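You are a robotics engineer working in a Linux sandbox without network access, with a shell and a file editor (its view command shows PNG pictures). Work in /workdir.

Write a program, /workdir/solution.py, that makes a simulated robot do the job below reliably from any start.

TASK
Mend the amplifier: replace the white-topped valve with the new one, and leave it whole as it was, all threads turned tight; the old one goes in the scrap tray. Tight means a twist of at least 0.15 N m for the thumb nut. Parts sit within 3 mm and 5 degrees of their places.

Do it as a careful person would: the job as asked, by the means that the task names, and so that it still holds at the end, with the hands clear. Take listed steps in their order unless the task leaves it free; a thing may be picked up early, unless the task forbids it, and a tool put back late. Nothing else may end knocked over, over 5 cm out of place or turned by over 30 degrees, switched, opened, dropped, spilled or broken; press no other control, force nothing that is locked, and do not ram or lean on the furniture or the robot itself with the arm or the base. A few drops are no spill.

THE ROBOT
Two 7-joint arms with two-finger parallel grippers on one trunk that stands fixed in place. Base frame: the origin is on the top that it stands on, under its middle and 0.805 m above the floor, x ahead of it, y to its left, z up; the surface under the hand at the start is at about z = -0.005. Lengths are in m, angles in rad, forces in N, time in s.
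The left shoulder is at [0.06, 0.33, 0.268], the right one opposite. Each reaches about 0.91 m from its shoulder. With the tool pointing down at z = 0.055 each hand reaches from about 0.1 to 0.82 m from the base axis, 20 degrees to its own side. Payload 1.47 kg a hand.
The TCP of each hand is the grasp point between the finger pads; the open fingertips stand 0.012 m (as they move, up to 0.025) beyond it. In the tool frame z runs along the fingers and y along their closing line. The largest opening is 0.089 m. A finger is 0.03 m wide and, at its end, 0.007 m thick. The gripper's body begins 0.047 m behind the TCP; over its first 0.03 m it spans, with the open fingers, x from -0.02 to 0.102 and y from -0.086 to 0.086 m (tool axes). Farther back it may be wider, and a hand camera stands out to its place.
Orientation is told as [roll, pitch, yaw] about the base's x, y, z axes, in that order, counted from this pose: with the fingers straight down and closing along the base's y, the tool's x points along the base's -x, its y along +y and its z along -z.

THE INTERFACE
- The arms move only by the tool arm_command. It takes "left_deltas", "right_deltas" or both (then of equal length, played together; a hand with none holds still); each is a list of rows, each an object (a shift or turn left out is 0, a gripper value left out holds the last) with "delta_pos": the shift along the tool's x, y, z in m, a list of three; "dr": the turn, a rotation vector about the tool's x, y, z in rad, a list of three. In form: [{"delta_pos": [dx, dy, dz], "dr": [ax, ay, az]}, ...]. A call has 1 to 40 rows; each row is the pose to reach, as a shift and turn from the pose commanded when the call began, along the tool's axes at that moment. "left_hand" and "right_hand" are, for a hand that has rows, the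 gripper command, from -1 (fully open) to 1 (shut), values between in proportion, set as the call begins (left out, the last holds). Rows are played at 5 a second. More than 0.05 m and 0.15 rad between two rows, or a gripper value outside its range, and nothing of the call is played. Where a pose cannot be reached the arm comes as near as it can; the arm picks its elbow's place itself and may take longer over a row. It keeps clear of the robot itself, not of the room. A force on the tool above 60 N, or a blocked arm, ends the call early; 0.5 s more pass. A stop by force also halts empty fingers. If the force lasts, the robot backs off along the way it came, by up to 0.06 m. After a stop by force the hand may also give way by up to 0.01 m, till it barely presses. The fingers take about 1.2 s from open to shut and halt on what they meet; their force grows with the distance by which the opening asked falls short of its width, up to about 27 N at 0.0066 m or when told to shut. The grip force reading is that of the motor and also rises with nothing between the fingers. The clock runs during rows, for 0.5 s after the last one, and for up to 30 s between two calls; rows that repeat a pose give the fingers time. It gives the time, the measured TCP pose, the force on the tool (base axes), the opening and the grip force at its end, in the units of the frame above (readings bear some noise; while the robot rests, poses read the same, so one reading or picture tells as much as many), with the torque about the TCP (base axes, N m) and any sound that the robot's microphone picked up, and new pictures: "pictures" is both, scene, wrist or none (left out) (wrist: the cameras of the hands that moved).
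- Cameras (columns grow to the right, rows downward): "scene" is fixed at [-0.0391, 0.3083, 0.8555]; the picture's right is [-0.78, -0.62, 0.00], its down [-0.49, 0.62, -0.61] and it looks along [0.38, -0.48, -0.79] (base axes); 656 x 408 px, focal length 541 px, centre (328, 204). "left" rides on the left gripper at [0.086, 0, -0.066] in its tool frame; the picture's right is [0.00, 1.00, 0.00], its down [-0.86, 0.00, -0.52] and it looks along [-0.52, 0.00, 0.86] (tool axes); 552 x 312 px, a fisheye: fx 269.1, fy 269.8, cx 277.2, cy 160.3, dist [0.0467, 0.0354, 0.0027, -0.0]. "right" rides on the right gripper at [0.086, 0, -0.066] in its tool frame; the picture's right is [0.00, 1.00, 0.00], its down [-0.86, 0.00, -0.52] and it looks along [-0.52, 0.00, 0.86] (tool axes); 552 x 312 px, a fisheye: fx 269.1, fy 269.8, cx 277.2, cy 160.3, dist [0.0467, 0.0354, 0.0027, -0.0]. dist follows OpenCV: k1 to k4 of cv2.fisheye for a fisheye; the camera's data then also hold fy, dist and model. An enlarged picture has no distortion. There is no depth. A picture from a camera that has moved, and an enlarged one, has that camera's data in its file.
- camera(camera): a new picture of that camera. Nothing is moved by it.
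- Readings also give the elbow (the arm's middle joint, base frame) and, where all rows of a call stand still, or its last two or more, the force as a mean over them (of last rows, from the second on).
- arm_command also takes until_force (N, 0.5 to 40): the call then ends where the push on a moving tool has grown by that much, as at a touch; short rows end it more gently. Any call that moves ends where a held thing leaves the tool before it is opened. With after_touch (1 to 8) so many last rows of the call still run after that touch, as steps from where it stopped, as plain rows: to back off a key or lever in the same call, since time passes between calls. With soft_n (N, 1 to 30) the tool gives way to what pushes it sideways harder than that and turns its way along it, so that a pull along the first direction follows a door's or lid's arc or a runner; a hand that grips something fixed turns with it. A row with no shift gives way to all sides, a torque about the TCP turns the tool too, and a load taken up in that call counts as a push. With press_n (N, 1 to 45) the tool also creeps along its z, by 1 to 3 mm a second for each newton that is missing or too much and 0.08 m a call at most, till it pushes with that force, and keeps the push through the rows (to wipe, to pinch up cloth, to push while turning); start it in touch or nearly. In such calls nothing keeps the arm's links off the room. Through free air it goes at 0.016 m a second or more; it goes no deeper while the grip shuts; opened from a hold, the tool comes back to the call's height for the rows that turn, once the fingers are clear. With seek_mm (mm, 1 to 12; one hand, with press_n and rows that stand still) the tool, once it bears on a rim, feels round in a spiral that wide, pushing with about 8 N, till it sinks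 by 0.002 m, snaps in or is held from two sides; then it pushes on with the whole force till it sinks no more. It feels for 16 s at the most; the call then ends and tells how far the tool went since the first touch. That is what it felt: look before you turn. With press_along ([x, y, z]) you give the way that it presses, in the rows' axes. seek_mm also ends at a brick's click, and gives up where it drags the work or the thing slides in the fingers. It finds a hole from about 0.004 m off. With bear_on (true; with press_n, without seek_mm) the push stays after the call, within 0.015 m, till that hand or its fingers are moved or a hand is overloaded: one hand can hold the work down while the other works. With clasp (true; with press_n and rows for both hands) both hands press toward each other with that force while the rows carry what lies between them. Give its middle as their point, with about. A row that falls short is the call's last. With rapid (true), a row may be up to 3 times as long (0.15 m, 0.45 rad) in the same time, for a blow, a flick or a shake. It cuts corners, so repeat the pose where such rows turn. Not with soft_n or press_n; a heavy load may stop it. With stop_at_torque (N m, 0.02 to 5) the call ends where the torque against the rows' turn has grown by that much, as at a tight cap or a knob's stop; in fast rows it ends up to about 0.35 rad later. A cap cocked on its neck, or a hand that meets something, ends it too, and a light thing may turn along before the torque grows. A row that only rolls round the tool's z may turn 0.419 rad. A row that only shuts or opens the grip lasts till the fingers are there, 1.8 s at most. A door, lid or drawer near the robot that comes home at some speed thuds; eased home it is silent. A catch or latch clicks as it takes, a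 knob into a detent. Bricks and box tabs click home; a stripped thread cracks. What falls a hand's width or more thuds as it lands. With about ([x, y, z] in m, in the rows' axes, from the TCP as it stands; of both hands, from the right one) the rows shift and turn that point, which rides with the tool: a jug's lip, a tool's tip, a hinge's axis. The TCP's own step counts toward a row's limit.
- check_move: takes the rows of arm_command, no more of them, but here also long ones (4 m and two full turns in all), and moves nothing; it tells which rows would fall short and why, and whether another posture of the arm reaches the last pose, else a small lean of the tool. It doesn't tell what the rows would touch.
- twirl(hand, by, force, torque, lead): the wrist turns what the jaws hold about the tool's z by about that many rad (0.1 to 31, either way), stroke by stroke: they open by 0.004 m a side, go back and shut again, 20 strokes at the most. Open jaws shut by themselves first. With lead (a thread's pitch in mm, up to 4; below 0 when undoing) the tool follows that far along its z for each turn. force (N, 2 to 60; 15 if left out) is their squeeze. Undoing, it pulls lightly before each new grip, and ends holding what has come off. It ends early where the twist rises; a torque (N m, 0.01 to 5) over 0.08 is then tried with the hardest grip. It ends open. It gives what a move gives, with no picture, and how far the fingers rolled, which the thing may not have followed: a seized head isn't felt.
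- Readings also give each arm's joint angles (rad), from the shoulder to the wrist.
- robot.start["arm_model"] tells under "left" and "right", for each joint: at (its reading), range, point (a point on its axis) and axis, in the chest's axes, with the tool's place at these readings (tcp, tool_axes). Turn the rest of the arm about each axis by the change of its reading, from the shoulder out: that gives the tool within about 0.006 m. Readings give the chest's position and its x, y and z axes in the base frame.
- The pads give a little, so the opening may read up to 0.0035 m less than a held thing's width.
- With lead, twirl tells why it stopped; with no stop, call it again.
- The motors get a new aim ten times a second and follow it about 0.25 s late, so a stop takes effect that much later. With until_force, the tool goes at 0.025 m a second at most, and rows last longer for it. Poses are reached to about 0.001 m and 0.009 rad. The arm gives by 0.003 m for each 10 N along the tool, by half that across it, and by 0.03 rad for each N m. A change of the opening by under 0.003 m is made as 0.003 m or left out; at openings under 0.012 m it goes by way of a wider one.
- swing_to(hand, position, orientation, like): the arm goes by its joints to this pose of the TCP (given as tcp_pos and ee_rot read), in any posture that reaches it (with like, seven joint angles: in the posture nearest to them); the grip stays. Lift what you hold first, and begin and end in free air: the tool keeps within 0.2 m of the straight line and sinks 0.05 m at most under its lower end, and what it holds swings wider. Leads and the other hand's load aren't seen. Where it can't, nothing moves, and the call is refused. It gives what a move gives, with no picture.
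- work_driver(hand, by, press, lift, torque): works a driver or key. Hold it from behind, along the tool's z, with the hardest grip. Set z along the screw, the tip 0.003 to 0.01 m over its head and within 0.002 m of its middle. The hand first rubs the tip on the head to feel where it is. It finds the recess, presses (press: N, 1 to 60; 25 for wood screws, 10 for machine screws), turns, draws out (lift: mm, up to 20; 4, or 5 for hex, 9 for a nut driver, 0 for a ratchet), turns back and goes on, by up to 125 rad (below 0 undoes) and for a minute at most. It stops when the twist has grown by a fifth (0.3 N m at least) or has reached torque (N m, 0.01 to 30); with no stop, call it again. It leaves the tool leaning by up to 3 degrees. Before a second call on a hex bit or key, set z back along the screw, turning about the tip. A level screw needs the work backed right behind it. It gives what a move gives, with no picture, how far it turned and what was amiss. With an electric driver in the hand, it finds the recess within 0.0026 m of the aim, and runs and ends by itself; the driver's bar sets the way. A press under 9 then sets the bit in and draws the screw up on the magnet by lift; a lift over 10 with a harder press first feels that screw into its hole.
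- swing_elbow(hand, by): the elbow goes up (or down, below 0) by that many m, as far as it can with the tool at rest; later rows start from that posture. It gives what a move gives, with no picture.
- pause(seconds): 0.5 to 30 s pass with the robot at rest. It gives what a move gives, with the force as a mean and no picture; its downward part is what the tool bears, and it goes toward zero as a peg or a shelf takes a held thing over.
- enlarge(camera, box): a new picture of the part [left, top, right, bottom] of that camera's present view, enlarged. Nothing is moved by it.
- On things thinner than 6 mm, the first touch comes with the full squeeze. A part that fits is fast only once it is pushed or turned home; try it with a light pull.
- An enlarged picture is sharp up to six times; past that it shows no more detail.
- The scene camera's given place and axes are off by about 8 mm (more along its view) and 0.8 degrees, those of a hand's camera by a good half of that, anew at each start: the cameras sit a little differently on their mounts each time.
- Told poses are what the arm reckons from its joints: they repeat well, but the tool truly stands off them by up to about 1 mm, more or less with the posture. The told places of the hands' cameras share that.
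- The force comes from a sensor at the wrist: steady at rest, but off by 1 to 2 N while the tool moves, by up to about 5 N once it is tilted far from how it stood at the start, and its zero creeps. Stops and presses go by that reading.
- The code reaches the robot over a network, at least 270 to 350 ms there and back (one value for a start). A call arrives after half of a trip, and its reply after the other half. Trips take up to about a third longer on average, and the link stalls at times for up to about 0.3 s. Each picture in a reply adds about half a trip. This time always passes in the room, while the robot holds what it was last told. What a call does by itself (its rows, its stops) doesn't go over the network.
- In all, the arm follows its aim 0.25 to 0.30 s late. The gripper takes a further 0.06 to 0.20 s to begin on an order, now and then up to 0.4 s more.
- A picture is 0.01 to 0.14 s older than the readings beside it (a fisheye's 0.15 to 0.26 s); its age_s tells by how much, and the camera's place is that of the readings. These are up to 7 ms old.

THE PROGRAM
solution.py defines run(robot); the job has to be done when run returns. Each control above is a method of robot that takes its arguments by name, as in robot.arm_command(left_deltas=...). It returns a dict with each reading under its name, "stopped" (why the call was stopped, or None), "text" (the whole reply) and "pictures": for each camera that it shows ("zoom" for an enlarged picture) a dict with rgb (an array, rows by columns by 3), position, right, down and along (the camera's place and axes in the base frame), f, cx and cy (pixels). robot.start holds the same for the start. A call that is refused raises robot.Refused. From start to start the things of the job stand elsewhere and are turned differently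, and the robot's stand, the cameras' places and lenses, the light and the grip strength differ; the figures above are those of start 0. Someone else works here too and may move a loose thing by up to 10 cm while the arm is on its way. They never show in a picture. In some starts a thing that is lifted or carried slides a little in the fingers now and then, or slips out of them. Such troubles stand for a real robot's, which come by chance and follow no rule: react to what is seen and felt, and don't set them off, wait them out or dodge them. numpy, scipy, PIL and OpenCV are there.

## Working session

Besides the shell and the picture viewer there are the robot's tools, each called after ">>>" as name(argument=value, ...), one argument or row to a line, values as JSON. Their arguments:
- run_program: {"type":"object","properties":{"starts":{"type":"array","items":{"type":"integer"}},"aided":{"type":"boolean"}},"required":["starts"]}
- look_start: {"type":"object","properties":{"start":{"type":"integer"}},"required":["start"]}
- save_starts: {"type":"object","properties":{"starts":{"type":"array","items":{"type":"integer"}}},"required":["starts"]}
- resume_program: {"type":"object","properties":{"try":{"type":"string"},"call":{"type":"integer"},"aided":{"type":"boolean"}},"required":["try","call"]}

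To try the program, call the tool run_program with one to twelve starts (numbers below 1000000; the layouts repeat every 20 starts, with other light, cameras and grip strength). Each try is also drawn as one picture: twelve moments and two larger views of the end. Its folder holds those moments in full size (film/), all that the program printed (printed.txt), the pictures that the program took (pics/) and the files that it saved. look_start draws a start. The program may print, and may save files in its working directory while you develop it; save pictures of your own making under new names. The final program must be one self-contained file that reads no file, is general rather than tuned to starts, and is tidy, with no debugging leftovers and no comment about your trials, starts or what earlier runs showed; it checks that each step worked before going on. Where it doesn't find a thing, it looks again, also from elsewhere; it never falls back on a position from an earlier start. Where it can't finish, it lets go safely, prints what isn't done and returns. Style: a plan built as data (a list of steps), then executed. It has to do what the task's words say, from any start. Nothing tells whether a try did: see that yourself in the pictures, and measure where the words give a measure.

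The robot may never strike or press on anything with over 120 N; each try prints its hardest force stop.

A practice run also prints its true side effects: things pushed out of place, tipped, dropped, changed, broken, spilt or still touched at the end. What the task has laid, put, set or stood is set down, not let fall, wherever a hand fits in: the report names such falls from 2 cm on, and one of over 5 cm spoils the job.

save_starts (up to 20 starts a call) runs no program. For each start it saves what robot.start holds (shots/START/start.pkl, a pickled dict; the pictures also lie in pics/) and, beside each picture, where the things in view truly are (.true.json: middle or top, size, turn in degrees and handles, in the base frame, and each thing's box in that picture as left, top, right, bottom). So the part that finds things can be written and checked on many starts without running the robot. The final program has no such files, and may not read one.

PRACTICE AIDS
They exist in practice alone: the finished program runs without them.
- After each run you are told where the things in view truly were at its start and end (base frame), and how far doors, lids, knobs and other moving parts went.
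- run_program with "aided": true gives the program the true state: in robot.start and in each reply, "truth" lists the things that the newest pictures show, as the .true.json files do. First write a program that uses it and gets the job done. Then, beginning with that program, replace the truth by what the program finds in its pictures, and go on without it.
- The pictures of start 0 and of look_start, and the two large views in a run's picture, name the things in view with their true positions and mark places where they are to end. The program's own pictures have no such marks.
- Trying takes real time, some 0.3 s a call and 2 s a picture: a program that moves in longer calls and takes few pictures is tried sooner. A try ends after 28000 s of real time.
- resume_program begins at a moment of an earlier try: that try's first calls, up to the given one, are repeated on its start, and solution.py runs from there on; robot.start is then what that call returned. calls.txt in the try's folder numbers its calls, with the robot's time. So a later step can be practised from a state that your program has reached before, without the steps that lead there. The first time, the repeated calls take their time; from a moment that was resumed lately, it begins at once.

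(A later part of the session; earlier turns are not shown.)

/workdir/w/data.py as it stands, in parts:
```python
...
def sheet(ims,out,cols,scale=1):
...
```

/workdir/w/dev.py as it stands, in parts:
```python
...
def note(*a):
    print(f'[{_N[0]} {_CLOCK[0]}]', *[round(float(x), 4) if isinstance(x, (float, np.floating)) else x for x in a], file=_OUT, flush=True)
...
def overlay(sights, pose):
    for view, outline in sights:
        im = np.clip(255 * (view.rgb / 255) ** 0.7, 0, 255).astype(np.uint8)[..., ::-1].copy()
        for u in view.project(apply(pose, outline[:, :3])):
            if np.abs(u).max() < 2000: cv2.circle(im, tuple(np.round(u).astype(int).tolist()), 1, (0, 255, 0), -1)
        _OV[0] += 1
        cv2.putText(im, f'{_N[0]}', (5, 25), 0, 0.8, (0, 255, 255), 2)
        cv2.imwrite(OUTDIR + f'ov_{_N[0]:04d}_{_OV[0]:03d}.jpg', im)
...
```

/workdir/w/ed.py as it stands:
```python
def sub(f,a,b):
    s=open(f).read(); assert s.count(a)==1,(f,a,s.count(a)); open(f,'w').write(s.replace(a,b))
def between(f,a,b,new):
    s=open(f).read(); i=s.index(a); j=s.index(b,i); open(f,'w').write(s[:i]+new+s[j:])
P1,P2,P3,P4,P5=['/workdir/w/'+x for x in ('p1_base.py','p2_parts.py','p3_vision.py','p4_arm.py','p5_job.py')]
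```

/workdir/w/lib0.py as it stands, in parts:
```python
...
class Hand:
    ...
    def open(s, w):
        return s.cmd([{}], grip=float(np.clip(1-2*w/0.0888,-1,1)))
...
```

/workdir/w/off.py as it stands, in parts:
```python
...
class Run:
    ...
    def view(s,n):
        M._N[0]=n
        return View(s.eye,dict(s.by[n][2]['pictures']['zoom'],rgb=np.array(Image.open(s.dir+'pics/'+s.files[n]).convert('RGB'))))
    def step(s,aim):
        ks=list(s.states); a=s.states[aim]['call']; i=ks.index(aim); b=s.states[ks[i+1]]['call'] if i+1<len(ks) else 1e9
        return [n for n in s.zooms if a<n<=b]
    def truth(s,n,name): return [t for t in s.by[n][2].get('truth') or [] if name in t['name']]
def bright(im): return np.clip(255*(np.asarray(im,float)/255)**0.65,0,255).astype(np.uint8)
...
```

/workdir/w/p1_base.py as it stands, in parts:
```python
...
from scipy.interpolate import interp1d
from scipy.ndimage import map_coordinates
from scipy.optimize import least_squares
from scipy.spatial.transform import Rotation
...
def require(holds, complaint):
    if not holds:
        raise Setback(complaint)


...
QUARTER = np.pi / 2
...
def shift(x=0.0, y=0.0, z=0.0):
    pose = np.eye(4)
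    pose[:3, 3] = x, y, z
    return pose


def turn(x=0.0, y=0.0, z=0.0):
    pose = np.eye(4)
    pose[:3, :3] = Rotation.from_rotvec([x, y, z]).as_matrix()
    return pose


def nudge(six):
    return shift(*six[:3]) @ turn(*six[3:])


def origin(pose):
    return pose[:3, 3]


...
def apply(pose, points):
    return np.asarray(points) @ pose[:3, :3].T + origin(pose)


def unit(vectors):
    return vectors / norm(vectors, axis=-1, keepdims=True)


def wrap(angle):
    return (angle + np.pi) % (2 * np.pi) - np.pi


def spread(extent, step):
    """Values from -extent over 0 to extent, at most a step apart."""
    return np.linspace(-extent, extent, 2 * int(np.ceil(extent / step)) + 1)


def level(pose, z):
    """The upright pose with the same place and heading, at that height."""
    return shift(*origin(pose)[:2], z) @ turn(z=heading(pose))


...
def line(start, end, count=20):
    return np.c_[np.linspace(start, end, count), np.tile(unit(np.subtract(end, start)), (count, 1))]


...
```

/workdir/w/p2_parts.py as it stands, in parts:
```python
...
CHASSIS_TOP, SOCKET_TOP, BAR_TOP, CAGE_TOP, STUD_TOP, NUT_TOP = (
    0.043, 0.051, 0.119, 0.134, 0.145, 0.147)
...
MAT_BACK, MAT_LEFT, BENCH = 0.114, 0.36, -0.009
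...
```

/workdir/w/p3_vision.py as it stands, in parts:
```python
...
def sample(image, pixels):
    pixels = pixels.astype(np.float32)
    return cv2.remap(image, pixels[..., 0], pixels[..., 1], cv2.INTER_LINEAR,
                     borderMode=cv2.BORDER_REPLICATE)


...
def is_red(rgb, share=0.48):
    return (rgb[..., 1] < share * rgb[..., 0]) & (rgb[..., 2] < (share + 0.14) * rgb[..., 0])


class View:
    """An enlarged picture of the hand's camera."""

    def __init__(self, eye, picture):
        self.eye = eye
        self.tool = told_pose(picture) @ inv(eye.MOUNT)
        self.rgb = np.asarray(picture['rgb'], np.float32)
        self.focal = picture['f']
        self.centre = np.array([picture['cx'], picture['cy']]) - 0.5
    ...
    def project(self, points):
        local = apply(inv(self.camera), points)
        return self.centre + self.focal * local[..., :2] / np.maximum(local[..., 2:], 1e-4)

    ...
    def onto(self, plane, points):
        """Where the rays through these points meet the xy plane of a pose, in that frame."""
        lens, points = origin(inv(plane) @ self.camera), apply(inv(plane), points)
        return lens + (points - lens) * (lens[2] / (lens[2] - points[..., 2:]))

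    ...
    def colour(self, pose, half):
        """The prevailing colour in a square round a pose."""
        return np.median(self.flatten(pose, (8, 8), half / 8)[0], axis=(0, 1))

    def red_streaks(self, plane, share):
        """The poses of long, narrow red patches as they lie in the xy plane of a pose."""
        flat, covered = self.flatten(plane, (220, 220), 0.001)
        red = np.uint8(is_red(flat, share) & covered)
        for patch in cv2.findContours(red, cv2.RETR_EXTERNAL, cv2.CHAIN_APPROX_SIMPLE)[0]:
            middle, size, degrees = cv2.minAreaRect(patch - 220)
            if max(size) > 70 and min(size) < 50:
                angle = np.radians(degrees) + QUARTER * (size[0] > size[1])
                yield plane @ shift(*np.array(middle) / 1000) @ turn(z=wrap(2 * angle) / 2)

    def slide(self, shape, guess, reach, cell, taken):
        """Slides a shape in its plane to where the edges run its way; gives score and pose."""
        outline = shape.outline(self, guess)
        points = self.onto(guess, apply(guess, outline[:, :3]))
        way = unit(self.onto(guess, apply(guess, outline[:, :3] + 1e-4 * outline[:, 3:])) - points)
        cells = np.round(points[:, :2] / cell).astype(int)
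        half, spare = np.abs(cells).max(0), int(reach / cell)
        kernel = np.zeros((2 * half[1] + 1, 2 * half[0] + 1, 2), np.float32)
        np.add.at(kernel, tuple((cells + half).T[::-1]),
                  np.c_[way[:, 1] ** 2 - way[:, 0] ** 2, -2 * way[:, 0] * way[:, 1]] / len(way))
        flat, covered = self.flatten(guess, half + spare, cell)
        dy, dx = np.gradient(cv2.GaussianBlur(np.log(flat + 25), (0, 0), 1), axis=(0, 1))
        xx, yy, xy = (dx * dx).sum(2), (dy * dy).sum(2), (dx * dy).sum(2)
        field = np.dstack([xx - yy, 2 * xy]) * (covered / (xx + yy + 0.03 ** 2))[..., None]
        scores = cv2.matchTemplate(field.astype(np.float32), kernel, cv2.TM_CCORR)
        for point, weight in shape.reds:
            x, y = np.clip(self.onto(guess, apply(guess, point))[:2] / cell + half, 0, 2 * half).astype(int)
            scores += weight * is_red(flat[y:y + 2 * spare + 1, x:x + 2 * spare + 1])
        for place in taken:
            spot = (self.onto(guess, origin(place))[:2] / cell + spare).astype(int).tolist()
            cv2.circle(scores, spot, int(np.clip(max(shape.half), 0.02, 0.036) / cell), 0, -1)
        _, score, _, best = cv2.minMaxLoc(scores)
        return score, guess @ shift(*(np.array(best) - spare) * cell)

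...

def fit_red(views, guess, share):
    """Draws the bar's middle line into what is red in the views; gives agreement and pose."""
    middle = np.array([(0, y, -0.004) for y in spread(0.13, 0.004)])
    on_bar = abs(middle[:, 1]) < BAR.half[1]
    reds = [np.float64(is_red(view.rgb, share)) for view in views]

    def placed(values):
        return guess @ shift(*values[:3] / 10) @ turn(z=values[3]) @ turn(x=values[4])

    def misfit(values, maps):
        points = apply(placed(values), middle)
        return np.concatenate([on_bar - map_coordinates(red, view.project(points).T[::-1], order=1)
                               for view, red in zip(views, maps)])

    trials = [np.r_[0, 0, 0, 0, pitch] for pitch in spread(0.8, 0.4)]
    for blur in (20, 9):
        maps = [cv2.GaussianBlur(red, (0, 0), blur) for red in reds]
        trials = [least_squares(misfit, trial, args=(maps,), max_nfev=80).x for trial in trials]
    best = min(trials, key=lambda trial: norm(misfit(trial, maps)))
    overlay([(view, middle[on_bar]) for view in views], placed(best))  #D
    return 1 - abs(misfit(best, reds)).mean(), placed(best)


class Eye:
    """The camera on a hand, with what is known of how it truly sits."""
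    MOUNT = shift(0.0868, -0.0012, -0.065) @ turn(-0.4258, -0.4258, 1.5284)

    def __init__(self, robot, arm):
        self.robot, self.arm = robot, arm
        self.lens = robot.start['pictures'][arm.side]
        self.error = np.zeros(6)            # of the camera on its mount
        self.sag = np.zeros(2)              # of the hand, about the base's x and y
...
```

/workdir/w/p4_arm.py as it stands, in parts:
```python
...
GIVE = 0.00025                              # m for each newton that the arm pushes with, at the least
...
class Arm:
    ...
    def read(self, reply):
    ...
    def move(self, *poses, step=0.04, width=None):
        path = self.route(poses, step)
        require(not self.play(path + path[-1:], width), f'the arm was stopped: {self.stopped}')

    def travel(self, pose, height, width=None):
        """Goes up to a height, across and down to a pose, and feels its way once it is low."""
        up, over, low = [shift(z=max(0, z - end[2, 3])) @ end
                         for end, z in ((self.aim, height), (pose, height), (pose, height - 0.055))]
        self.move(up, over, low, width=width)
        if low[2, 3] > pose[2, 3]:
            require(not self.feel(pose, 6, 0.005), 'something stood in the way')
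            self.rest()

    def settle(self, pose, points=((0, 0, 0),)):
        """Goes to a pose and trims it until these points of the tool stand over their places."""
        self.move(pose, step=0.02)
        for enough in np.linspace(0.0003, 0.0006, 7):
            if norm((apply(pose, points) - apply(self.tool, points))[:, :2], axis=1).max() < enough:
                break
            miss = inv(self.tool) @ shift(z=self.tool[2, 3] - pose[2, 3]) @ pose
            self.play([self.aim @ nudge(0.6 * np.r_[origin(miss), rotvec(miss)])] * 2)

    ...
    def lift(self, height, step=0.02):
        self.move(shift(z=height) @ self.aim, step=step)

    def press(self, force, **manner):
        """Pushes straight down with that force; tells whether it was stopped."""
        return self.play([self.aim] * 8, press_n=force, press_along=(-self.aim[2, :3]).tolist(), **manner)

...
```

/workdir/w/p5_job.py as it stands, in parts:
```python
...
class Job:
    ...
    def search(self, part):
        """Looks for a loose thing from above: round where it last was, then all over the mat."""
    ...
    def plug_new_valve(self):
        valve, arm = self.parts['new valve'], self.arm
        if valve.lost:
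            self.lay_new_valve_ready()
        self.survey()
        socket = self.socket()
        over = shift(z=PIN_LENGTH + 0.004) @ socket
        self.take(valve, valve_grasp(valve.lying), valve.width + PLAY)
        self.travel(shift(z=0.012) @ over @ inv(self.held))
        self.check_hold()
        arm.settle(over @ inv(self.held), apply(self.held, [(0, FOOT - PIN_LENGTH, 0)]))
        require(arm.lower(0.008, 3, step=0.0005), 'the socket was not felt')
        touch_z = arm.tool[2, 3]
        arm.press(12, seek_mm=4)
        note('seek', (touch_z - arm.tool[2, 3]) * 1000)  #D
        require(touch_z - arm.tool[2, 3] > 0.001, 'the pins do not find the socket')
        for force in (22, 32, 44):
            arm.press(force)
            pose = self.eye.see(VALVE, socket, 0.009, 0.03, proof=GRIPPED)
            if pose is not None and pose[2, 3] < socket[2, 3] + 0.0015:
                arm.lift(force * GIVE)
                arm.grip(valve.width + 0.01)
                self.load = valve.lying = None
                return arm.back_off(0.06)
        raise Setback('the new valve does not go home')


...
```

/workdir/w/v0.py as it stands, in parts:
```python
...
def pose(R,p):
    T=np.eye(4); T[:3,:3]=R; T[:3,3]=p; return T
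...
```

View /tmp/a.png

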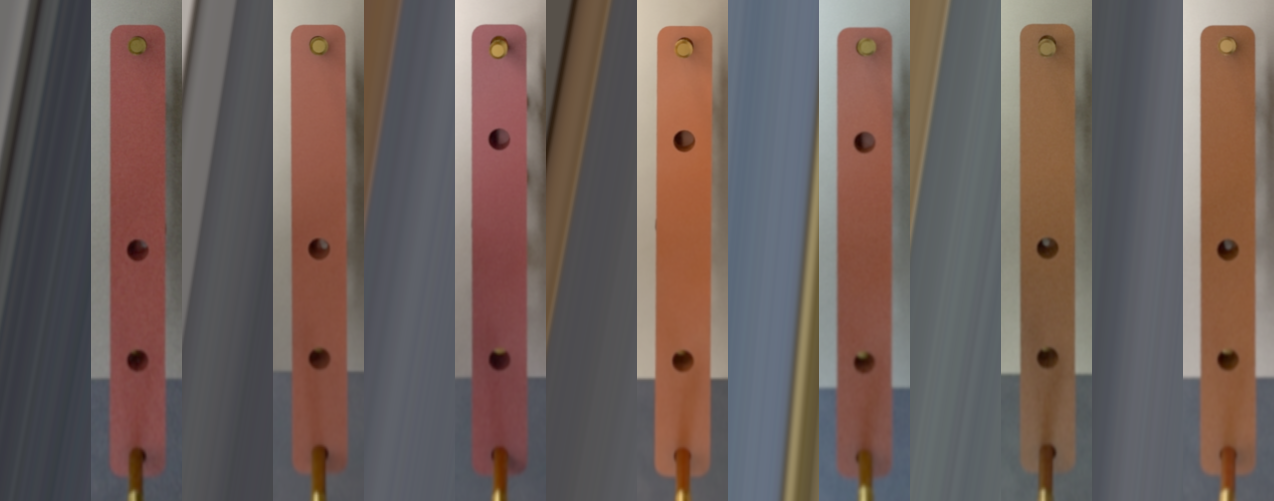

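```bash
cd /workdir/w && python3 - <<'E'
from ed import *
sub(P5,"""        touch_z = arm.tool[2, 3]
        arm.press(12, seek_mm=4)
        note('seek', (touch_z - arm.tool[2, 3]) * 1000)  #D
        require(touch_z - arm.tool[2, 3] > 0.001, 'the pins do not find the socket')
        for force in (22, 32, 44):
            arm.press(force)
""","""        upright = arm.tool
        arm.press(12, seek_mm=4)
        note('seek', (upright[2, 3] - arm.tool[2, 3]) * 1000)  #D
        require(upright[2, 3] - arm.tool[2, 3] > 0.001, 'the pins do not find the socket')
        for force in (22, 32, 44):
            arm.move(at_height(upright, arm.aim[2, 3]))
            arm.press(force)
""")
sub(P5,"""                arm.lift(force * GIVE)
""","""                arm.settle(at_height(upright, arm.aim[2, 3] + force * GIVE))
""")
sub(P1,'''def level(pose, z):''','''def at_height(pose, z):
    return shift(z=z - pose[2, 3]) @ pose


def level(pose, z):''')
sub(P4,"inv(self.tool) @ shift(z=self.tool[2, 3] - pose[2, 3]) @ pose","inv(self.tool) @ at_height(pose, self.tool[2, 3])")
sub(P4,"[shift(z=max(0, z - end[2, 3])) @ end\n","[at_height(end, max(z, end[2, 3]))\n")
E
grep -h "seek_mm" ../runs/01[6-9]*/notes.txt ../runs/020*/notes.txt | sed 's/.* e \(\[[^]]*\] \[[^]]*\]\).*seek_mm.: 4}/\1/' | sed 's/the left tool went since the first touch//' | cut -c1-230 | head -24
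cat > t_box.py <<'E'
import sys,re,time; sys.path.insert(0,'/workdir/w')
from off import *
import glob
def cases(pattern='020_*'):
    for d in sorted(glob.glob('/workdir/runs/'+pattern)):
        r=Run(d.split('/')[-1])
        ns=[int(m.group(1)) for m in re.finditer(r'\[(\d+) [\d.]+\] trace',open(r.dir+'notes.txt').read())]
        red=list(r.states.values())[-1]['job'].get('bar_red')
        if red is None:
            n=[n for n in r.step('take the bar off') if r.by[n+1][0]!='enlarge']
            for m in re.finditer(r'\[(\d+) [\d.]+\] see \(0.011',open(r.dir+'notes.txt').read()):
                a,b,_=r.view(int(m.group(1))).colour(r.amp@shift(0,0.02,BAR_TOP),0.008); red=b/a+0.08; break
        for n in ns:
            z=[k for k in r.zooms if k<=n][-6:]
            yield r,n,z,red
if __name__=='__main__':
    ims=[]
    for r,n,z,red in cases():
        if (r.name[-3:],n) in (('148',209),('150',213),('157',205),('145',236),('131',198),('164',190)):
            for k in z[1:5]:
                v=r.view(k); im=bright(v.rgb); m=is_red(cv2.GaussianBlur(v.rgb,(0,0),1),red).astype(np.uint8)
                cv2.drawContours(im,cv2.findContours(m,cv2.RETR_EXTERNAL,cv2.CHAIN_APPROX_NONE)[0],-1,(0,255,0),1); ims.append(im)
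    sheet(ims,'/tmp/a.png',4,0.62)
E
python3 t_box.py
```

```text
[-1.1 -0.3 -7.9] [  7. -13.  17.] [': [-0.0007, -0.0004, -0.0074]', 'heard: snap', 'stopped in row 8 (left hand): it sank and bears again, or is held from two sides; the commanded pose is now the measured one']
[-0.2 -0.8 -8.1] [ 9. -5.  8.] [': [0.0001, -0.0004, -0.0052]', 'heard: snap', 'stopped in row 8 (left hand): it sank and bears again, or is held from two sides; the commanded pose is now the measured one']
[ 0.1 -0.6 -5.9] [ 4. -4. 10.] [': [-0.0002, -0.0002, -0.0052]', 'heard: snap', 'stopped in row 8 (left hand): it sank and bears again, or is held from two sides; the commanded pose is now the measured one']
[-0.1 -0.9 -7.8] [ 11. -11.   6.] [': [-0.0003, -0.0006, -0.005]', 'heard: snap', 'stopped in row 8 (left hand): it sank and bears again, or is held from two sides; the commanded pose is now the measured one']
[-0.1 -0.7 -7.8] [11. -5. -3.] [': [-0.0002, -0.0005, -0.0012]', 'heard: snap', 'stopped in row 8 (left hand): it sank and bears again, or is held from two sides; the commanded pose is now the measured one']
[ 1.1  1.1 -1. ] [-18.  10.   7.] [': [0.0011, 0.0013, 0.0008]', 'stopped in row 8 (left hand): it sank and bears again, or is held from two sides; the commanded pose is now the measured one']
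[ 1.   1.7 -4. ] [-25.  -3.  -9.] [': [0.0009, 0.0016, -0.0016]', 'stopped in row 8 (left hand): it sank and bears again, or is held from two sides; the commanded pose is now the measured one']
[-0.1 -0.3 -5.5] [ 6. -6.  9.] [': [-0.0001, -0.0004, -0.0043]', 'heard: snap', 'stopped in row 8 (left hand): it sank and bears again, or is held from two sides; the commanded pose is now the measured one']
[ 4.9  1.7 -3.2] [  8.   3. -37.] [': [0.0048, 0.0023, -0.0014]', 'hardest press of base, trunk or arm so far: 31 N']
[-1.6 -1.4 -2.9] [ 13. -18.  20.] [': [-0.0017, -0.0011, -0.0023]']
[-0.8 -0.3 -6.3] [  2. -16.   7.] [': [-0.0006, 0.0001, -0.0051]', 'heard: snap', 'stopped in row 8 (left hand): it sank and bears again, or is held from two sides; the commanded pose is now the measured one']
[ 2.6  1.  -4.1] [-3. -6. -3.] [': [0.0024, 0.001, -0.003]']
[ 1.3  1.2 -4.7] [ -1.  -0. -38.] [': [0.0016, 0.0014, -0.0026]']
[-4.5 -1.4 -5. ] [  4. -60.  17.] [': [-0.0045, -0.0009, -0.0029]', 'stopped in row 8 (left hand): it sank and bears again, or is held from two sides; the commanded pose is now the measured one']
[-1.  -1.4 -3.8] [ 22. -31.  20.] [': [-0.0011, -0.0011, -0.0028]', 'stopped in row 8 (left hand): it sank and bears again, or is held from two sides; the commanded pose is now the measured one']
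[-0.1 -0.5 -7.5] [ 8. -9.  2.] [': [-0.0001, -0.0004, -0.0046]', 'heard: snap', 'stopped in row 8 (left hand): it sank and bears again, or is held from two sides; the commanded pose is now the measured one']
[ 0.2 -0.3 -6. ] [ 1. -4. 18.] [': [0.0001, -0.0001, -0.0051]', 'head pan, tilt: [-0.014, 1.119]', 'heard: snap', 'stopped in row 8 (left hand): it sank and bears again, or is held from two sides; the commanded pose is now the mea
[ 0.6  2.1 -2.5] [-19.  15. -39.] [': [0.0005, 0.0022, -0.0011]']
```

View /tmp/a.png

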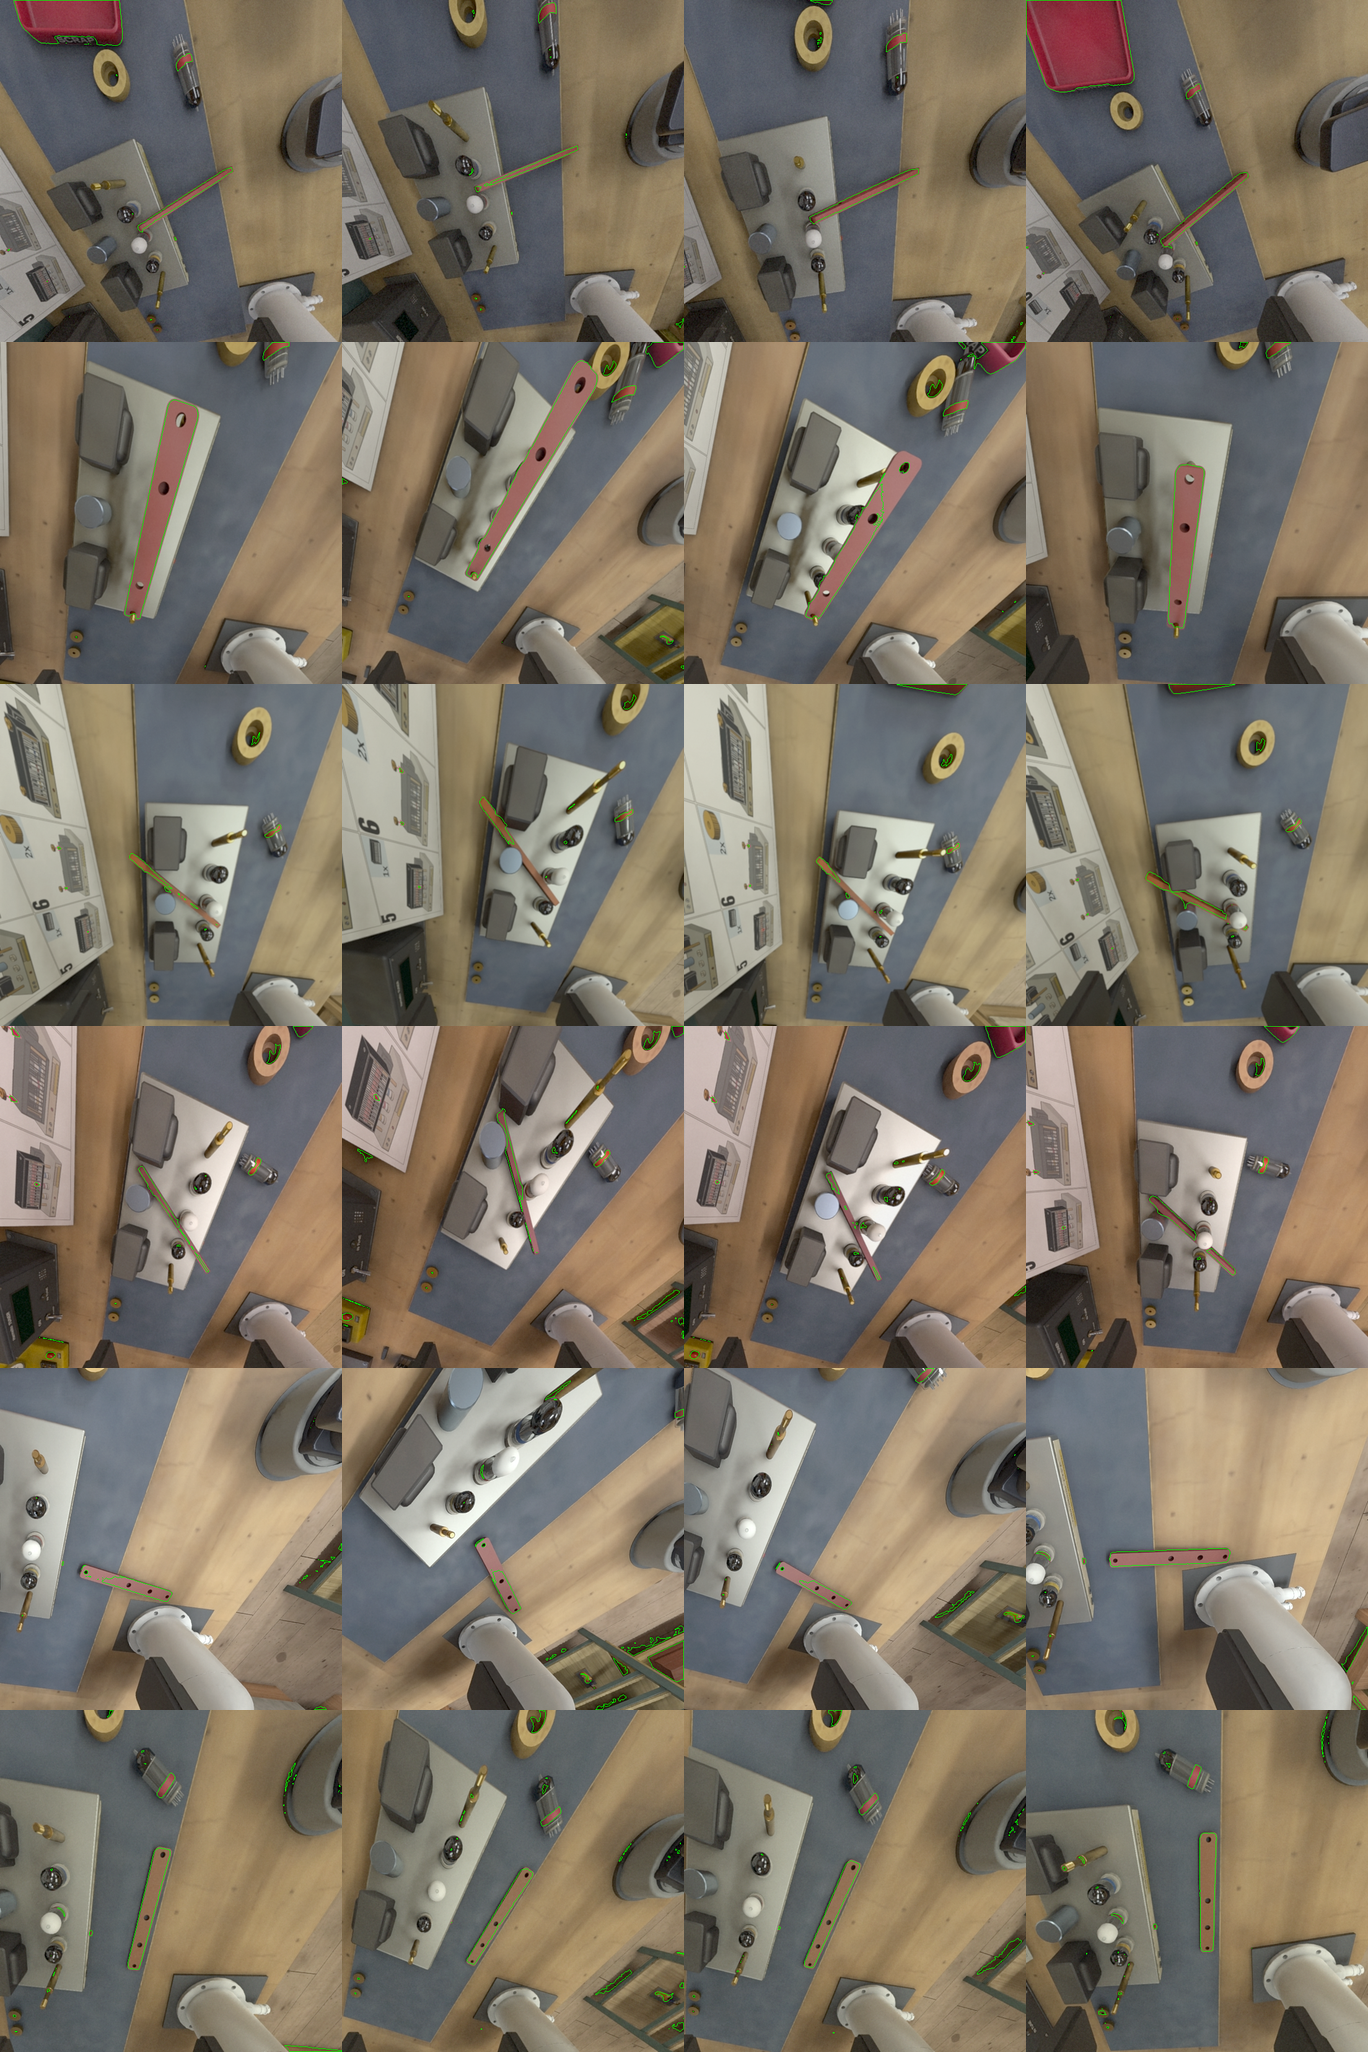

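```bash
cd /workdir/w && cat > t_col.py <<'E'
from t_box import *
def learned(r):
    m=re.search(r'\[(\d+) [\d.]+\] see \(0.011',open(r.dir+'notes.txt').read()); v=r.view(int(m.group(1)))
    return v.colour(r.amp@shift(0,0.02,BAR_TOP),0.008), v.colour(r.amp@shift(-0.03,-0.1,CHASSIS_TOP),0.008)
def hs(rgb):
    h=cv2.cvtColor(np.float32(rgb).reshape(-1,1,3),cv2.COLOR_RGB2HSV).reshape(np.shape(rgb)); return (h[...,0]+180)%360-180,h[...,1]
def tinted(rgb,c):
    h,s=hs(cv2.GaussianBlur(rgb,(0,0),1)); H,S=hs(c)
    return (abs(h-H)<8)&(s>0.55*S)
if __name__=='__main__':
    ims=[];seen=set()
    for r,n,z,red in cases():
        if r.name in seen and n!=236: continue
        seen.add(r.name); c,w=learned(r)
        t=[t for k in z for t in r.truth(k,'keeper')][0]
        out=[]
        for k in z[1:]:
            v=r.view(k); p=shift(*t['centre'])@turn(z=np.radians(t['yaw']))
            col=np.median(sample(v.rgb,v.project(apply(p,[(x,0,0.004) for x in (-0.02,-0.015,-0.01,0.01,0.015,0.02)]))[None])[0],0)
            out.append('%d/%.2f'%hs(col))
        wood=r.view(z[0]).colour(r.amp@shift(-0.18,-0.03,BENCH),0.015)
        print(r.name[-3:],'bar %d/%.2f'%hs(c),'white %d/%.2f'%hs(w),'wood %d/%.2f'%hs(wood),out)
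        for k in (z[2],z[3]):
            v=r.view(k); im=bright(v.rgb); m=tinted(v.rgb,c).astype(np.uint8)
            cv2.drawContours(im,cv2.findContours(m,cv2.RETR_EXTERNAL,cv2.CHAIN_APPROX_NONE)[0],-1,(0,255,0),2); ims.append(im)
    sheet(ims,'/tmp/a.png',6,0.44)
E
python3 t_col.py | head -20
```

```text
131 bar 3/0.63 white 65/0.06 wood 34/0.47 ['3/0.58', '1/0.59', '4/0.61', '4/0.66', '1/0.57']
139 bar 11/0.66 white 41/0.15 wood 36/0.47 ['11/0.62', '11/0.61', '10/0.55', '10/0.65', '12/0.70']
145 bar 5/0.54 white 67/0.11 wood 32/0.46 ['5/0.51', '5/0.46', '4/0.44', '5/0.53', '5/0.57']
145 bar 5/0.54 white 67/0.11 wood 32/0.46 ['5/0.58', '5/0.54', '5/0.51', '5/0.56', '5/0.60']
148 bar 20/0.78 white 76/0.11 wood 40/0.44 ['20/0.64', '23/0.57', '20/0.59', '20/0.72', '21/0.73']
150 bar 0/0.58 white 27/0.12 wood 27/0.55 ['-1/0.52', '-2/0.51', '-2/0.48', '8/0.28', '0/0.57']
157 bar 4/0.51 white 74/0.06 wood 34/0.42 ['4/0.44', '4/0.43', '4/0.44', '4/0.47', '4/0.48']
162 bar 16/0.74 white 36/0.22 wood 30/0.50 ['15/0.77', '16/0.73', '15/0.68', '16/0.78', '16/0.82']
163 bar 11/0.64 white 177/0.08 wood 39/0.46 ['11/0.56', '10/0.55', '8/0.47', '11/0.62', '13/0.65']
164 bar 24/0.65 white 65/0.15 wood 36/0.52 ['23/0.58', '26/0.56', '25/0.57', '24/0.63', '24/0.64']
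166 bar 19/0.71 white 36/0.11 wood 36/0.55 ['20/0.70', '19/0.68', '20/0.60', '20/0.48', '18/0.64']
```

View /tmp/a.png

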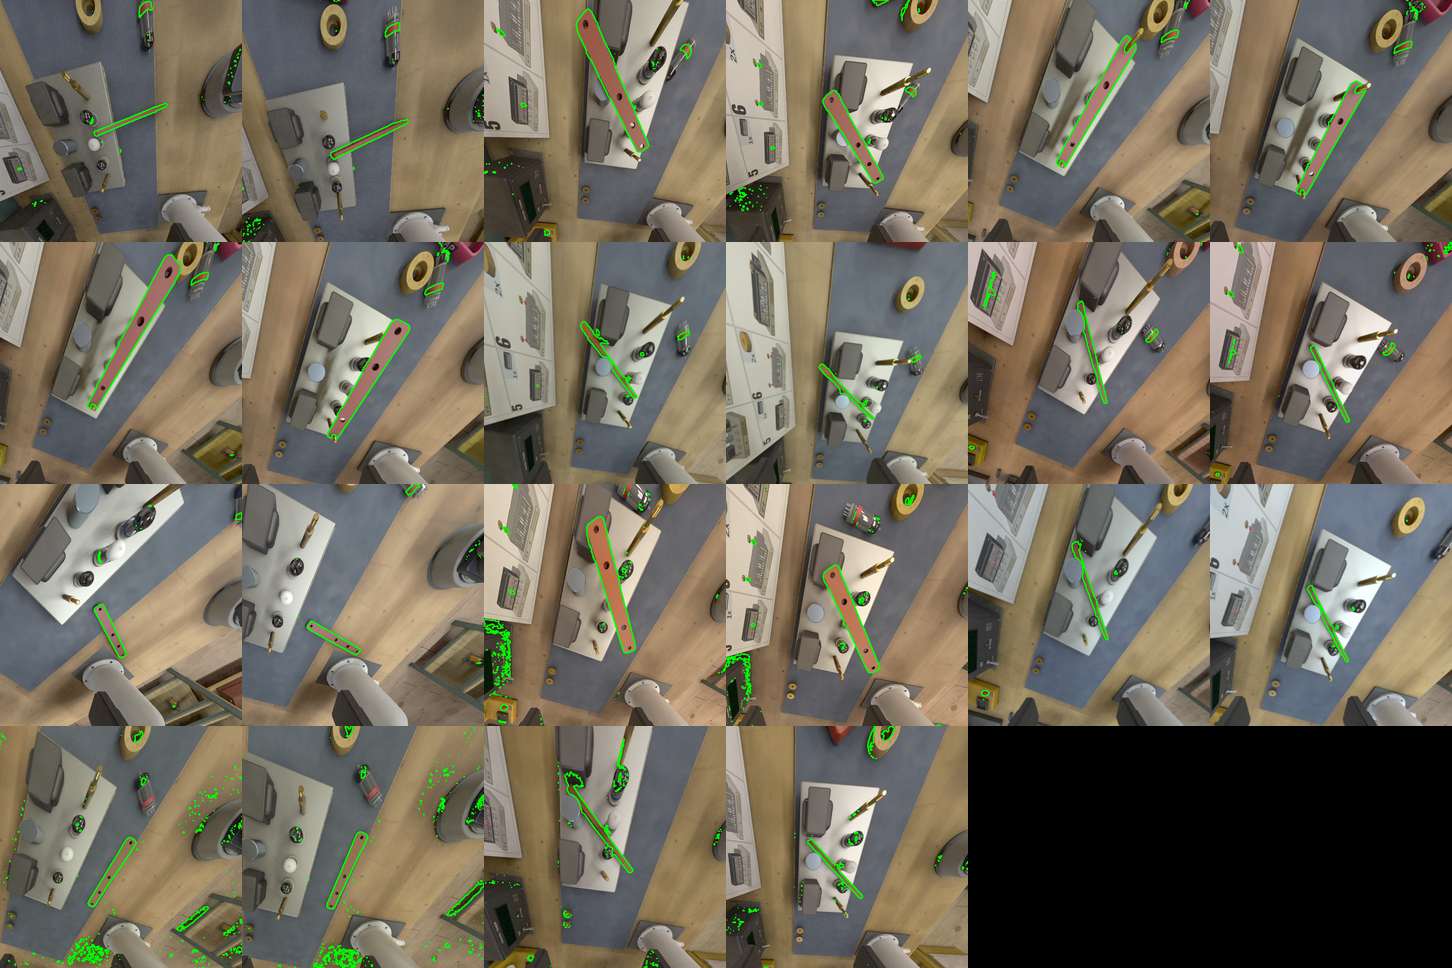

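```bash
cd /workdir/w && python3 - <<'E'
from ed import *
between(P3,"    def red_streaks(","    def slide(",'''    def patches(self, tint):
        """The rim of each large patch that has that tint, as points on the rays to it."""
        hue, purity = hue_and_purity(cv2.GaussianBlur(self.rgb, (0, 0), 1))
        mask = np.uint8((abs(wrap(hue - tint[0])) < 0.11) & (purity > 0.65 * tint[1]))
        rims = [rim[:, 0] for rim in cv2.findContours(mask, cv2.RETR_EXTERNAL, cv2.CHAIN_APPROX_NONE)[0]
                if cv2.contourArea(rim) > 150]
        return [apply(self.camera, np.c_[(rim - self.centre) / self.focal, np.ones(len(rim))])
                for rim in rims]

    def streaks(self, plane, tint):
        """The poses of the long, narrow patches of a tint as they lie in the xy plane of a pose."""
        for rim in sorted(self.patches(tint), key=len, reverse=True):
            middle, size, degrees = cv2.minAreaRect(np.float32(self.onto(plane, rim)[:, :2]))
            if 0.06 < max(size) < 0.4 and min(size) < 0.4 * max(size) and norm(middle) < 0.25:
                angle = np.radians(degrees) + QUARTER * (size[0] > size[1])
                yield plane @ shift(*middle) @ turn(z=wrap(2 * angle) / 2)

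''')
sub(P3,'''class View:''','''def hue_and_purity(rgb):
    hsv = cv2.cvtColor(np.float32(rgb).reshape(-1, 1, 3), cv2.COLOR_RGB2HSV).reshape(np.shape(rgb))
    return np.radians(hsv[..., 0]), hsv[..., 1]


class View:''')
between(P3,"def fit_red(","class Eye:",'''def fit_box(views, tint, half, guess):
    """Fits a box into the patches of a tint, however it lies; gives the agreement and its middle."""
    rims = [np.vstack([np.empty((0, 3)), *view.patches(tint)])[::4] for view in views]
    lenses = np.repeat([origin(view.camera) for view in views], [len(rim) for rim in rims], axis=0)
    rays = np.vstack(rims) - lenses

    def misses(six, pose):
        """How far each ray passes outside the box."""
        local = inv(pose @ nudge(six))
        normals = unit(np.cross((rays @ local[:3, :3].T)[:, None], np.eye(3)))
        return (abs((normals * apply(local, lenses)[:, None]).sum(2)) - abs(normals) @ half).max(1)

    def refine(pose):
        for scale in (0.012, 0.004, 0.0012):
            pose = pose @ nudge(least_squares(misses, np.zeros(6), args=(pose,), loss='arctan',
                                              f_scale=scale, x_scale=[1, 1, 1, 10, 50, 10], max_nfev=30).x)
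        corners = apply(pose, np.array(list(product((-1, 1), repeat=3))) * half)
        length = sum(cv2.arcLength(cv2.convexHull(np.float32(view.project(corners))), True) for view in views)
        return 4 * np.sum(abs(misses(np.zeros(6), pose)) < 0.001) / max(length, 2 * len(rays)), pose

    best = max((refine(guess @ turn(x=pitch) @ turn(y=roll))
                for pitch in spread(0.5, 0.5) for roll in np.arange(4) * QUARTER / 2), key=lambda hit: hit[0])
    overlay([(view, np.vstack([line((x * half[0], -half[1], z * half[2]), (x * half[0], half[1], z * half[2])) for x in (-1, 1) for z in (-1, 1)])) for view in views], best[1])  #D
    return best


''')
sub(P1,"from scipy.ndimage import map_coordinates\n","")
E
cat > t_fit.py <<'E'
from t_col import *
cnt={}
for r,n,z,red in cases(sys.argv[1] if len(sys.argv)>1 else '020_*'):
    cnt[r.name]=cnt.get(r.name,0)+1
    if cnt[r.name]>5: continue
    tint=hue_and_purity(learned(r)[0]); t=[t for k in z for t in r.truth(k,'keeper')]
    views=[r.view(k) for k in z[1:]]
    v=views[0]; c=v.camera; spot=level(c@shift(z=(r.amp[2,3]+CHASSIS_TOP-c[2,3])/c[2,2]),r.amp[2,3]+CHASSIS_TOP)
    gs=list(v.streaks(spot,tint))
    if not gs: print(r.name[-3:],n,'no streak')
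    for g in gs:
        t0=time.time(); a,p=fit_box(views,tint,np.array([0.011,0.09,0.004]),g)
        zs=apply(p,np.array(list(product((-1,1),repeat=3)))*[0.011,0.09,0.004])[:,2]
        print(r.name[-3:],n,'%.2f'%a,((origin(p)-t[0]['centre'])*1000).round(1) if t else None,'tilt %d/%s pitch %.2f'%(np.degrees(np.arccos(abs(p[2,2]))),t and t[0]['tilt'],p[2,1]),np.round([zs.min(),zs.max()],3),t and t[0]['foot_top_z'],'%.1fs'%(time.time()-t0))
E
python3 t_fit.py 2>&1 | head -60
```

```text
131 198 0.69 [3.9 2.2 1.9] tilt 89/87 pitch -0.39 [-0.004  0.086] [-0.005, 0.084] 0.6s
131 282 0.69 [-1.5  0.2  0.5] tilt 36/180 pitch 0.02 [-0.005  0.018] [0.002, 0.01] 0.8s
131 370 0.69 [-1.4  0.2  0.6] tilt 38/180 pitch 0.02 [-0.005  0.018] [0.002, 0.01] 0.8s
139 206 0.67 [ 0.5  1.3 -0.2] tilt 7/176 pitch -0.05 [0.09 0.11] [0.091, 0.11] 1.1s
145 204 0.69 [ 0.3  2.2 -0.8] tilt 39/0 pitch 0.00 [0.104 0.124] [0.111, 0.119] 1.6s
145 236 0.73 [-0.3  1.4 -1. ] tilt 39/13 pitch 0.19 [0.105 0.159] [0.111, 0.155] 1.4s
148 209 0.47 [-0.3  2.9 -2.5] tilt 86/90 pitch 0.10 [0.033 0.072] [0.044, 0.066] 0.7s
148 221 0.47 [-0.7  3.2 -1.8] tilt 87/90 pitch 0.07 [0.035 0.071] [0.044, 0.066] 0.9s
148 235 0.48 [-0.8  3.1 -1.8] tilt 86/90 pitch 0.07 [0.035 0.071] [0.044, 0.066] 0.7s
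148 245 0.33 [-1.3  1.9  1.3] tilt 81/90 pitch 0.01 [0.044 0.068] [0.044, 0.066] 0.6s
148 294 0.51 [-1.5  3.1 -0.8] tilt 87/90 pitch 0.07 [0.037 0.071] [0.044, 0.066] 0.6s
150 213 0.52 [-1.9  3.  -2.5] tilt 86/90 pitch 0.01 [0.043 0.066] [0.046, 0.068] 0.8s
150 225 0.51 [-1.3  3.2 -4.2] tilt 84/90 pitch 0.02 [0.04  0.065] [0.046, 0.068] 0.8s
150 239 0.50 [-1.2  3.  -4.6] tilt 86/90 pitch 0.01 [0.04  0.065] [0.046, 0.068] 0.8s
150 251 0.55 [-2.6  2.9 -0.8] tilt 88/90 pitch 0.01 [0.044 0.068] [0.046, 0.068] 0.9s
150 432 0.78 [-1.3  1.3 -2. ] tilt 6/11 pitch 0.01 [0.113 0.125] [0.115, 0.127] 1.6s
157 205 0.65 [-1.1  1.  -0.1] tilt 23/175 pitch 0.11 [-0.007  0.029] [0.0, 0.022] 0.8s
157 281 0.67 [-0.5  1.3  0.5] tilt 24/175 pitch 0.12 [-0.008  0.03 ] [0.0, 0.022] 0.8s
157 357 0.63 [-0.9  1.5  1. ] tilt 23/175 pitch 0.11 [-0.005  0.029] [0.0, 0.022] 1.0s
157 427 0.62 [-1.1  1.7  0.5] tilt 21/175 pitch 0.10 [-0.005  0.028] [0.0, 0.022] 0.8s
162 217 0.78 [-0.3 -0.   0.2] tilt 7/5 pitch -0.09 [0.103 0.129] [0.103, 0.128] 0.6s
163 194 0.49 [-0.6  1.2 -4.4] tilt 85/90 pitch 0.04 [0.037 0.066] [0.045, 0.067] 0.7s
163 281 0.71 [-1.   0.  -0.1] tilt 50/0 pitch 0.05 [-0.01   0.022] [0.002, 0.01] 0.7s
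163 363 0.70 [-1.3  0.   0.4] tilt 49/0 pitch 0.06 [-0.01   0.023] [0.002, 0.01] 0.7s
163 390 0.69 [-0.9 -0.  -0.8] tilt 48/0 pitch 0.04 [-0.009  0.02 ] [0.002, 0.01] 0.7s
164 190 0.86 [0.6 1.4 0.4] tilt 14/180 pitch 0.03 [-0.003  0.015] [0.002, 0.01] 0.6s
164 225 0.86 [0.9 0.4 2. ] tilt 25/180 pitch 0.01 [-0.002  0.018] [0.002, 0.01] 1.2s
166 194 0.58 [ 0.7  0.4 -1.8] tilt 87/90 pitch 0.03 [0.043 0.07 ] [0.047, 0.069] 0.7s
166 277 0.74 [-2.5 -0.6  0.1] tilt 1/180 pitch 0.03 [0.001 0.015] [0.004, 0.012] 0.8s
166 371 0.74 [-2.1 -0.5 -0.2] tilt 1/180 pitch 0.03 [0.001 0.014] [0.004, 0.012] 0.9s
```

```bash
cd /workdir/w && python3 - <<'E'
from ed import *
between(P3,"def fit_box(","class Eye:",'''def fit_box(views, tint, half, guess):
    """Fits a box into the patches of a tint, however it lies; gives the agreement and its middle."""
    rims = [np.vstack([np.empty((0, 3)), *view.patches(tint)])[::4] for view in views]
    lenses = np.repeat([origin(view.camera) for view in views], [len(rim) for rim in rims], axis=0)
    rays, corners = np.vstack(rims) - lenses, np.array(list(product((-1, 1), repeat=3))) * half

    def misses(values, start):
        """How far each ray passes outside the box; the last value is how far the colour bleeds."""
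        local = inv(start @ nudge(values[:6]))
        normals = unit(np.cross((rays @ local[:3, :3].T)[:, None], np.eye(3)))
        aside = abs((normals * apply(local, lenses)[:, None]).sum(2)) - abs(normals) @ half
        return aside.max(1) - 0.001 * (1 + np.tanh(values[6]))

    def refine(start):
        values = np.zeros(7)
        for scale in (0.012, 0.004, 0.0012):
            values = least_squares(misses, values, args=(start,), loss='arctan', f_scale=scale,
                                   x_scale=[1, 1, 1, 10, 50, 10, 200], max_nfev=30).x
        pose = start @ nudge(values[:6])
        hulls = [cv2.convexHull(np.float32(view.project(apply(pose, corners)))) for view in views]
        length = sum(cv2.arcLength(hull, True) for hull in hulls)
        return 4 * np.sum(abs(misses(values, start)) < 0.001) / max(length, 2 * len(rays)), pose

    starts = [guess @ turn(x=pitch) @ turn(y=roll) for pitch in spread(0.5, 0.5) for roll in (0, QUARTER)]
    overlay([(view, np.vstack([line((x * half[0], -half[1], z * half[2]), (x * half[0], half[1], z * half[2])) for x in (-1, 1) for z in (-1, 1)])) for view in views], max(map(refine, starts), key=lambda hit: hit[0])[1])  #D
    return max(map(refine, starts), key=lambda hit: hit[0])


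''')
E
python3 t_fit.py 2>&1 | head -60
```

```text
131 198 0.69 [4.  2.2 2. ] tilt 89/87 pitch -0.38 [-0.004  0.086] [-0.005, 0.084] 1.0s
131 282 0.66 [-1.1  0.3 -1.4] tilt 4/180 pitch 0.02 [-0.002  0.011] [0.002, 0.01] 1.3s
131 370 0.68 [-1.2  0.4 -1.2] tilt 3/180 pitch 0.02 [-0.002  0.012] [0.002, 0.01] 1.4s
139 206 0.67 [ 0.5  1.3 -0.2] tilt 7/176 pitch -0.05 [0.09 0.11] [0.091, 0.11] 1.5s
145 204 0.69 [ 0.3  2.2 -0.8] tilt 39/0 pitch 0.00 [0.104 0.124] [0.111, 0.119] 1.8s
145 236 0.64 [-0.5  2.7 -4.5] tilt 58/13 pitch 0.18 [0.101 0.156] [0.111, 0.155] 1.7s
148 209 0.47 [-0.3  2.9 -2.5] tilt 86/90 pitch 0.10 [0.033 0.072] [0.044, 0.066] 1.0s
148 221 0.47 [-0.8  3.2 -1.7] tilt 87/90 pitch 0.07 [0.036 0.071] [0.044, 0.066] 1.1s
148 235 0.48 [-0.8  3.1 -1.8] tilt 86/90 pitch 0.07 [0.035 0.071] [0.044, 0.066] 1.1s
148 245 0.33 [-3.4  2.6  1.7] tilt 68/90 pitch 0.00 [0.045 0.068] [0.044, 0.066] 1.0s
148 294 0.51 [-1.5  3.1 -0.8] tilt 87/90 pitch 0.07 [0.037 0.071] [0.044, 0.066] 1.2s
150 213 0.52 [-1.8  2.9 -2.7] tilt 86/90 pitch 0.00 [0.043 0.066] [0.046, 0.068] 1.1s
150 225 0.51 [-1.3  3.2 -4.2] tilt 84/90 pitch 0.02 [0.04  0.066] [0.046, 0.068] 1.0s
150 239 0.50 [-1.2  3.  -4.6] tilt 86/90 pitch 0.02 [0.04  0.065] [0.046, 0.068] 1.0s
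150 251 0.55 [-2.6  2.9 -0.8] tilt 88/90 pitch 0.01 [0.044 0.068] [0.046, 0.068] 1.2s
150 432 0.78 [-1.3  1.3 -2. ] tilt 6/11 pitch 0.01 [0.113 0.125] [0.115, 0.127] 1.8s
157 205 0.65 [-1.1  1.  -0.1] tilt 23/175 pitch 0.11 [-0.007  0.029] [0.0, 0.022] 1.1s
157 281 0.67 [-0.5  1.3  0.5] tilt 24/175 pitch 0.12 [-0.008  0.03 ] [0.0, 0.022] 1.1s
157 357 0.63 [-0.9  1.5  1. ] tilt 23/175 pitch 0.11 [-0.005  0.029] [0.0, 0.022] 1.0s
157 427 0.62 [-1.1  1.7  0.5] tilt 21/175 pitch 0.10 [-0.005  0.028] [0.0, 0.022] 1.0s
162 217 0.78 [-0.3 -0.   0.2] tilt 7/5 pitch -0.09 [0.103 0.129] [0.103, 0.128] 1.0s
163 194 0.49 [-0.5  1.2 -4.4] tilt 85/90 pitch 0.04 [0.037 0.066] [0.045, 0.067] 1.0s
163 281 0.69 [-2.7  0.3 -5.2] tilt 63/0 pitch 0.03 [-0.014  0.015] [0.002, 0.01] 1.2s
163 363 0.68 [-2.8  0.  -6.1] tilt 67/0 pitch 0.01 [-0.012  0.012] [0.002, 0.01] 1.2s
163 390 0.69 [-0.9 -0.  -0.8] tilt 48/0 pitch 0.04 [-0.009  0.02 ] [0.002, 0.01] 1.1s
164 190 0.86 [0.6 1.4 0.4] tilt 14/180 pitch 0.03 [-0.003  0.015] [0.002, 0.01] 0.9s
164 225 0.86 [0.9 0.4 2. ] tilt 25/180 pitch 0.01 [-0.002  0.018] [0.002, 0.01] 1.2s
166 194 0.58 [ 0.5  0.6 -1.9] tilt 87/90 pitch 0.03 [0.043 0.07 ] [0.047, 0.069] 1.1s
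166 277 0.74 [-2.5 -0.6  0.1] tilt 1/180 pitch 0.03 [0.001 0.015] [0.004, 0.012] 1.1s
166 371 0.74 [-2.1 -0.5 -0.2] tilt 1/180 pitch 0.03 [0.001 0.014] [0.004, 0.012] 1.1s
```

```bash
cd /workdir/w && cat > /tmp/x.py <<'E'
import sys; sys.path.insert(0,'/workdir/w')
from t_col import *
ims=[]
for r,n,z,red in cases():
    if (r.name[-3:],n) not in (('145',204),('163',281),('148',209)): continue
    tint=hue_and_purity(learned(r)[0]); t=[t for k in z for t in r.truth(k,'keeper')][0]
    views=[r.view(k) for k in z[1:]]
    tp=shift(*t['centre'])@turn(z=np.radians(t['yaw'])+QUARTER)
    print([origin(inv(tp)@v.camera).round(2).tolist() for v in views])
    a,p=fit_box(views,tint,np.array([0.011,0.09,0.004]),tp)
    for v in views:
        im=bright(v.rgb); im=cv2.resize(im,None,fx=2,fy=2)
        for rim in v.patches(tint):
            for u in (v.project(rim)*2+.5).round().astype(int): im[min(u[1],im.shape[0]-1),min(u[0],im.shape[1]-1)]=(0,255,0)
        h=cv2.convexHull(np.int32(v.project(apply(p,np.array(list(product((-1,1),repeat=3)))*[0.011,0.09,0.004]))*2+1)); cv2.polylines(im,[h],True,(0,0,255),1)
        c=(v.project(origin(p))*2).astype(int); im=np.pad(im,((300,300),(300,300),(0,0)))[c[1]+300-190:c[1]+300+190,c[0]+300-140:c[0]+300+140]; ims.append(im)
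sheet(ims,'/tmp/a.png',5,1)
E
python3 /tmp/x.py | head
```

```text
[[0.01, -0.02, 0.22], [0.04, 0.05, 0.22], [0.08, -0.01, 0.22], [0.01, -0.09, 0.22], [-0.03, -0.05, 0.22]]
[[-0.02, -0.05, 0.28], [0.05, -0.02, 0.28], [0.0, -0.09, 0.28], [-0.08, -0.08, 0.28], [-0.05, 0.02, 0.28]]
[[-0.01, -0.04, 0.34], [0.06, -0.04, 0.34], [-0.01, -0.11, 0.34], [-0.09, -0.04, 0.34], [-0.01, 0.03, 0.34]]
```

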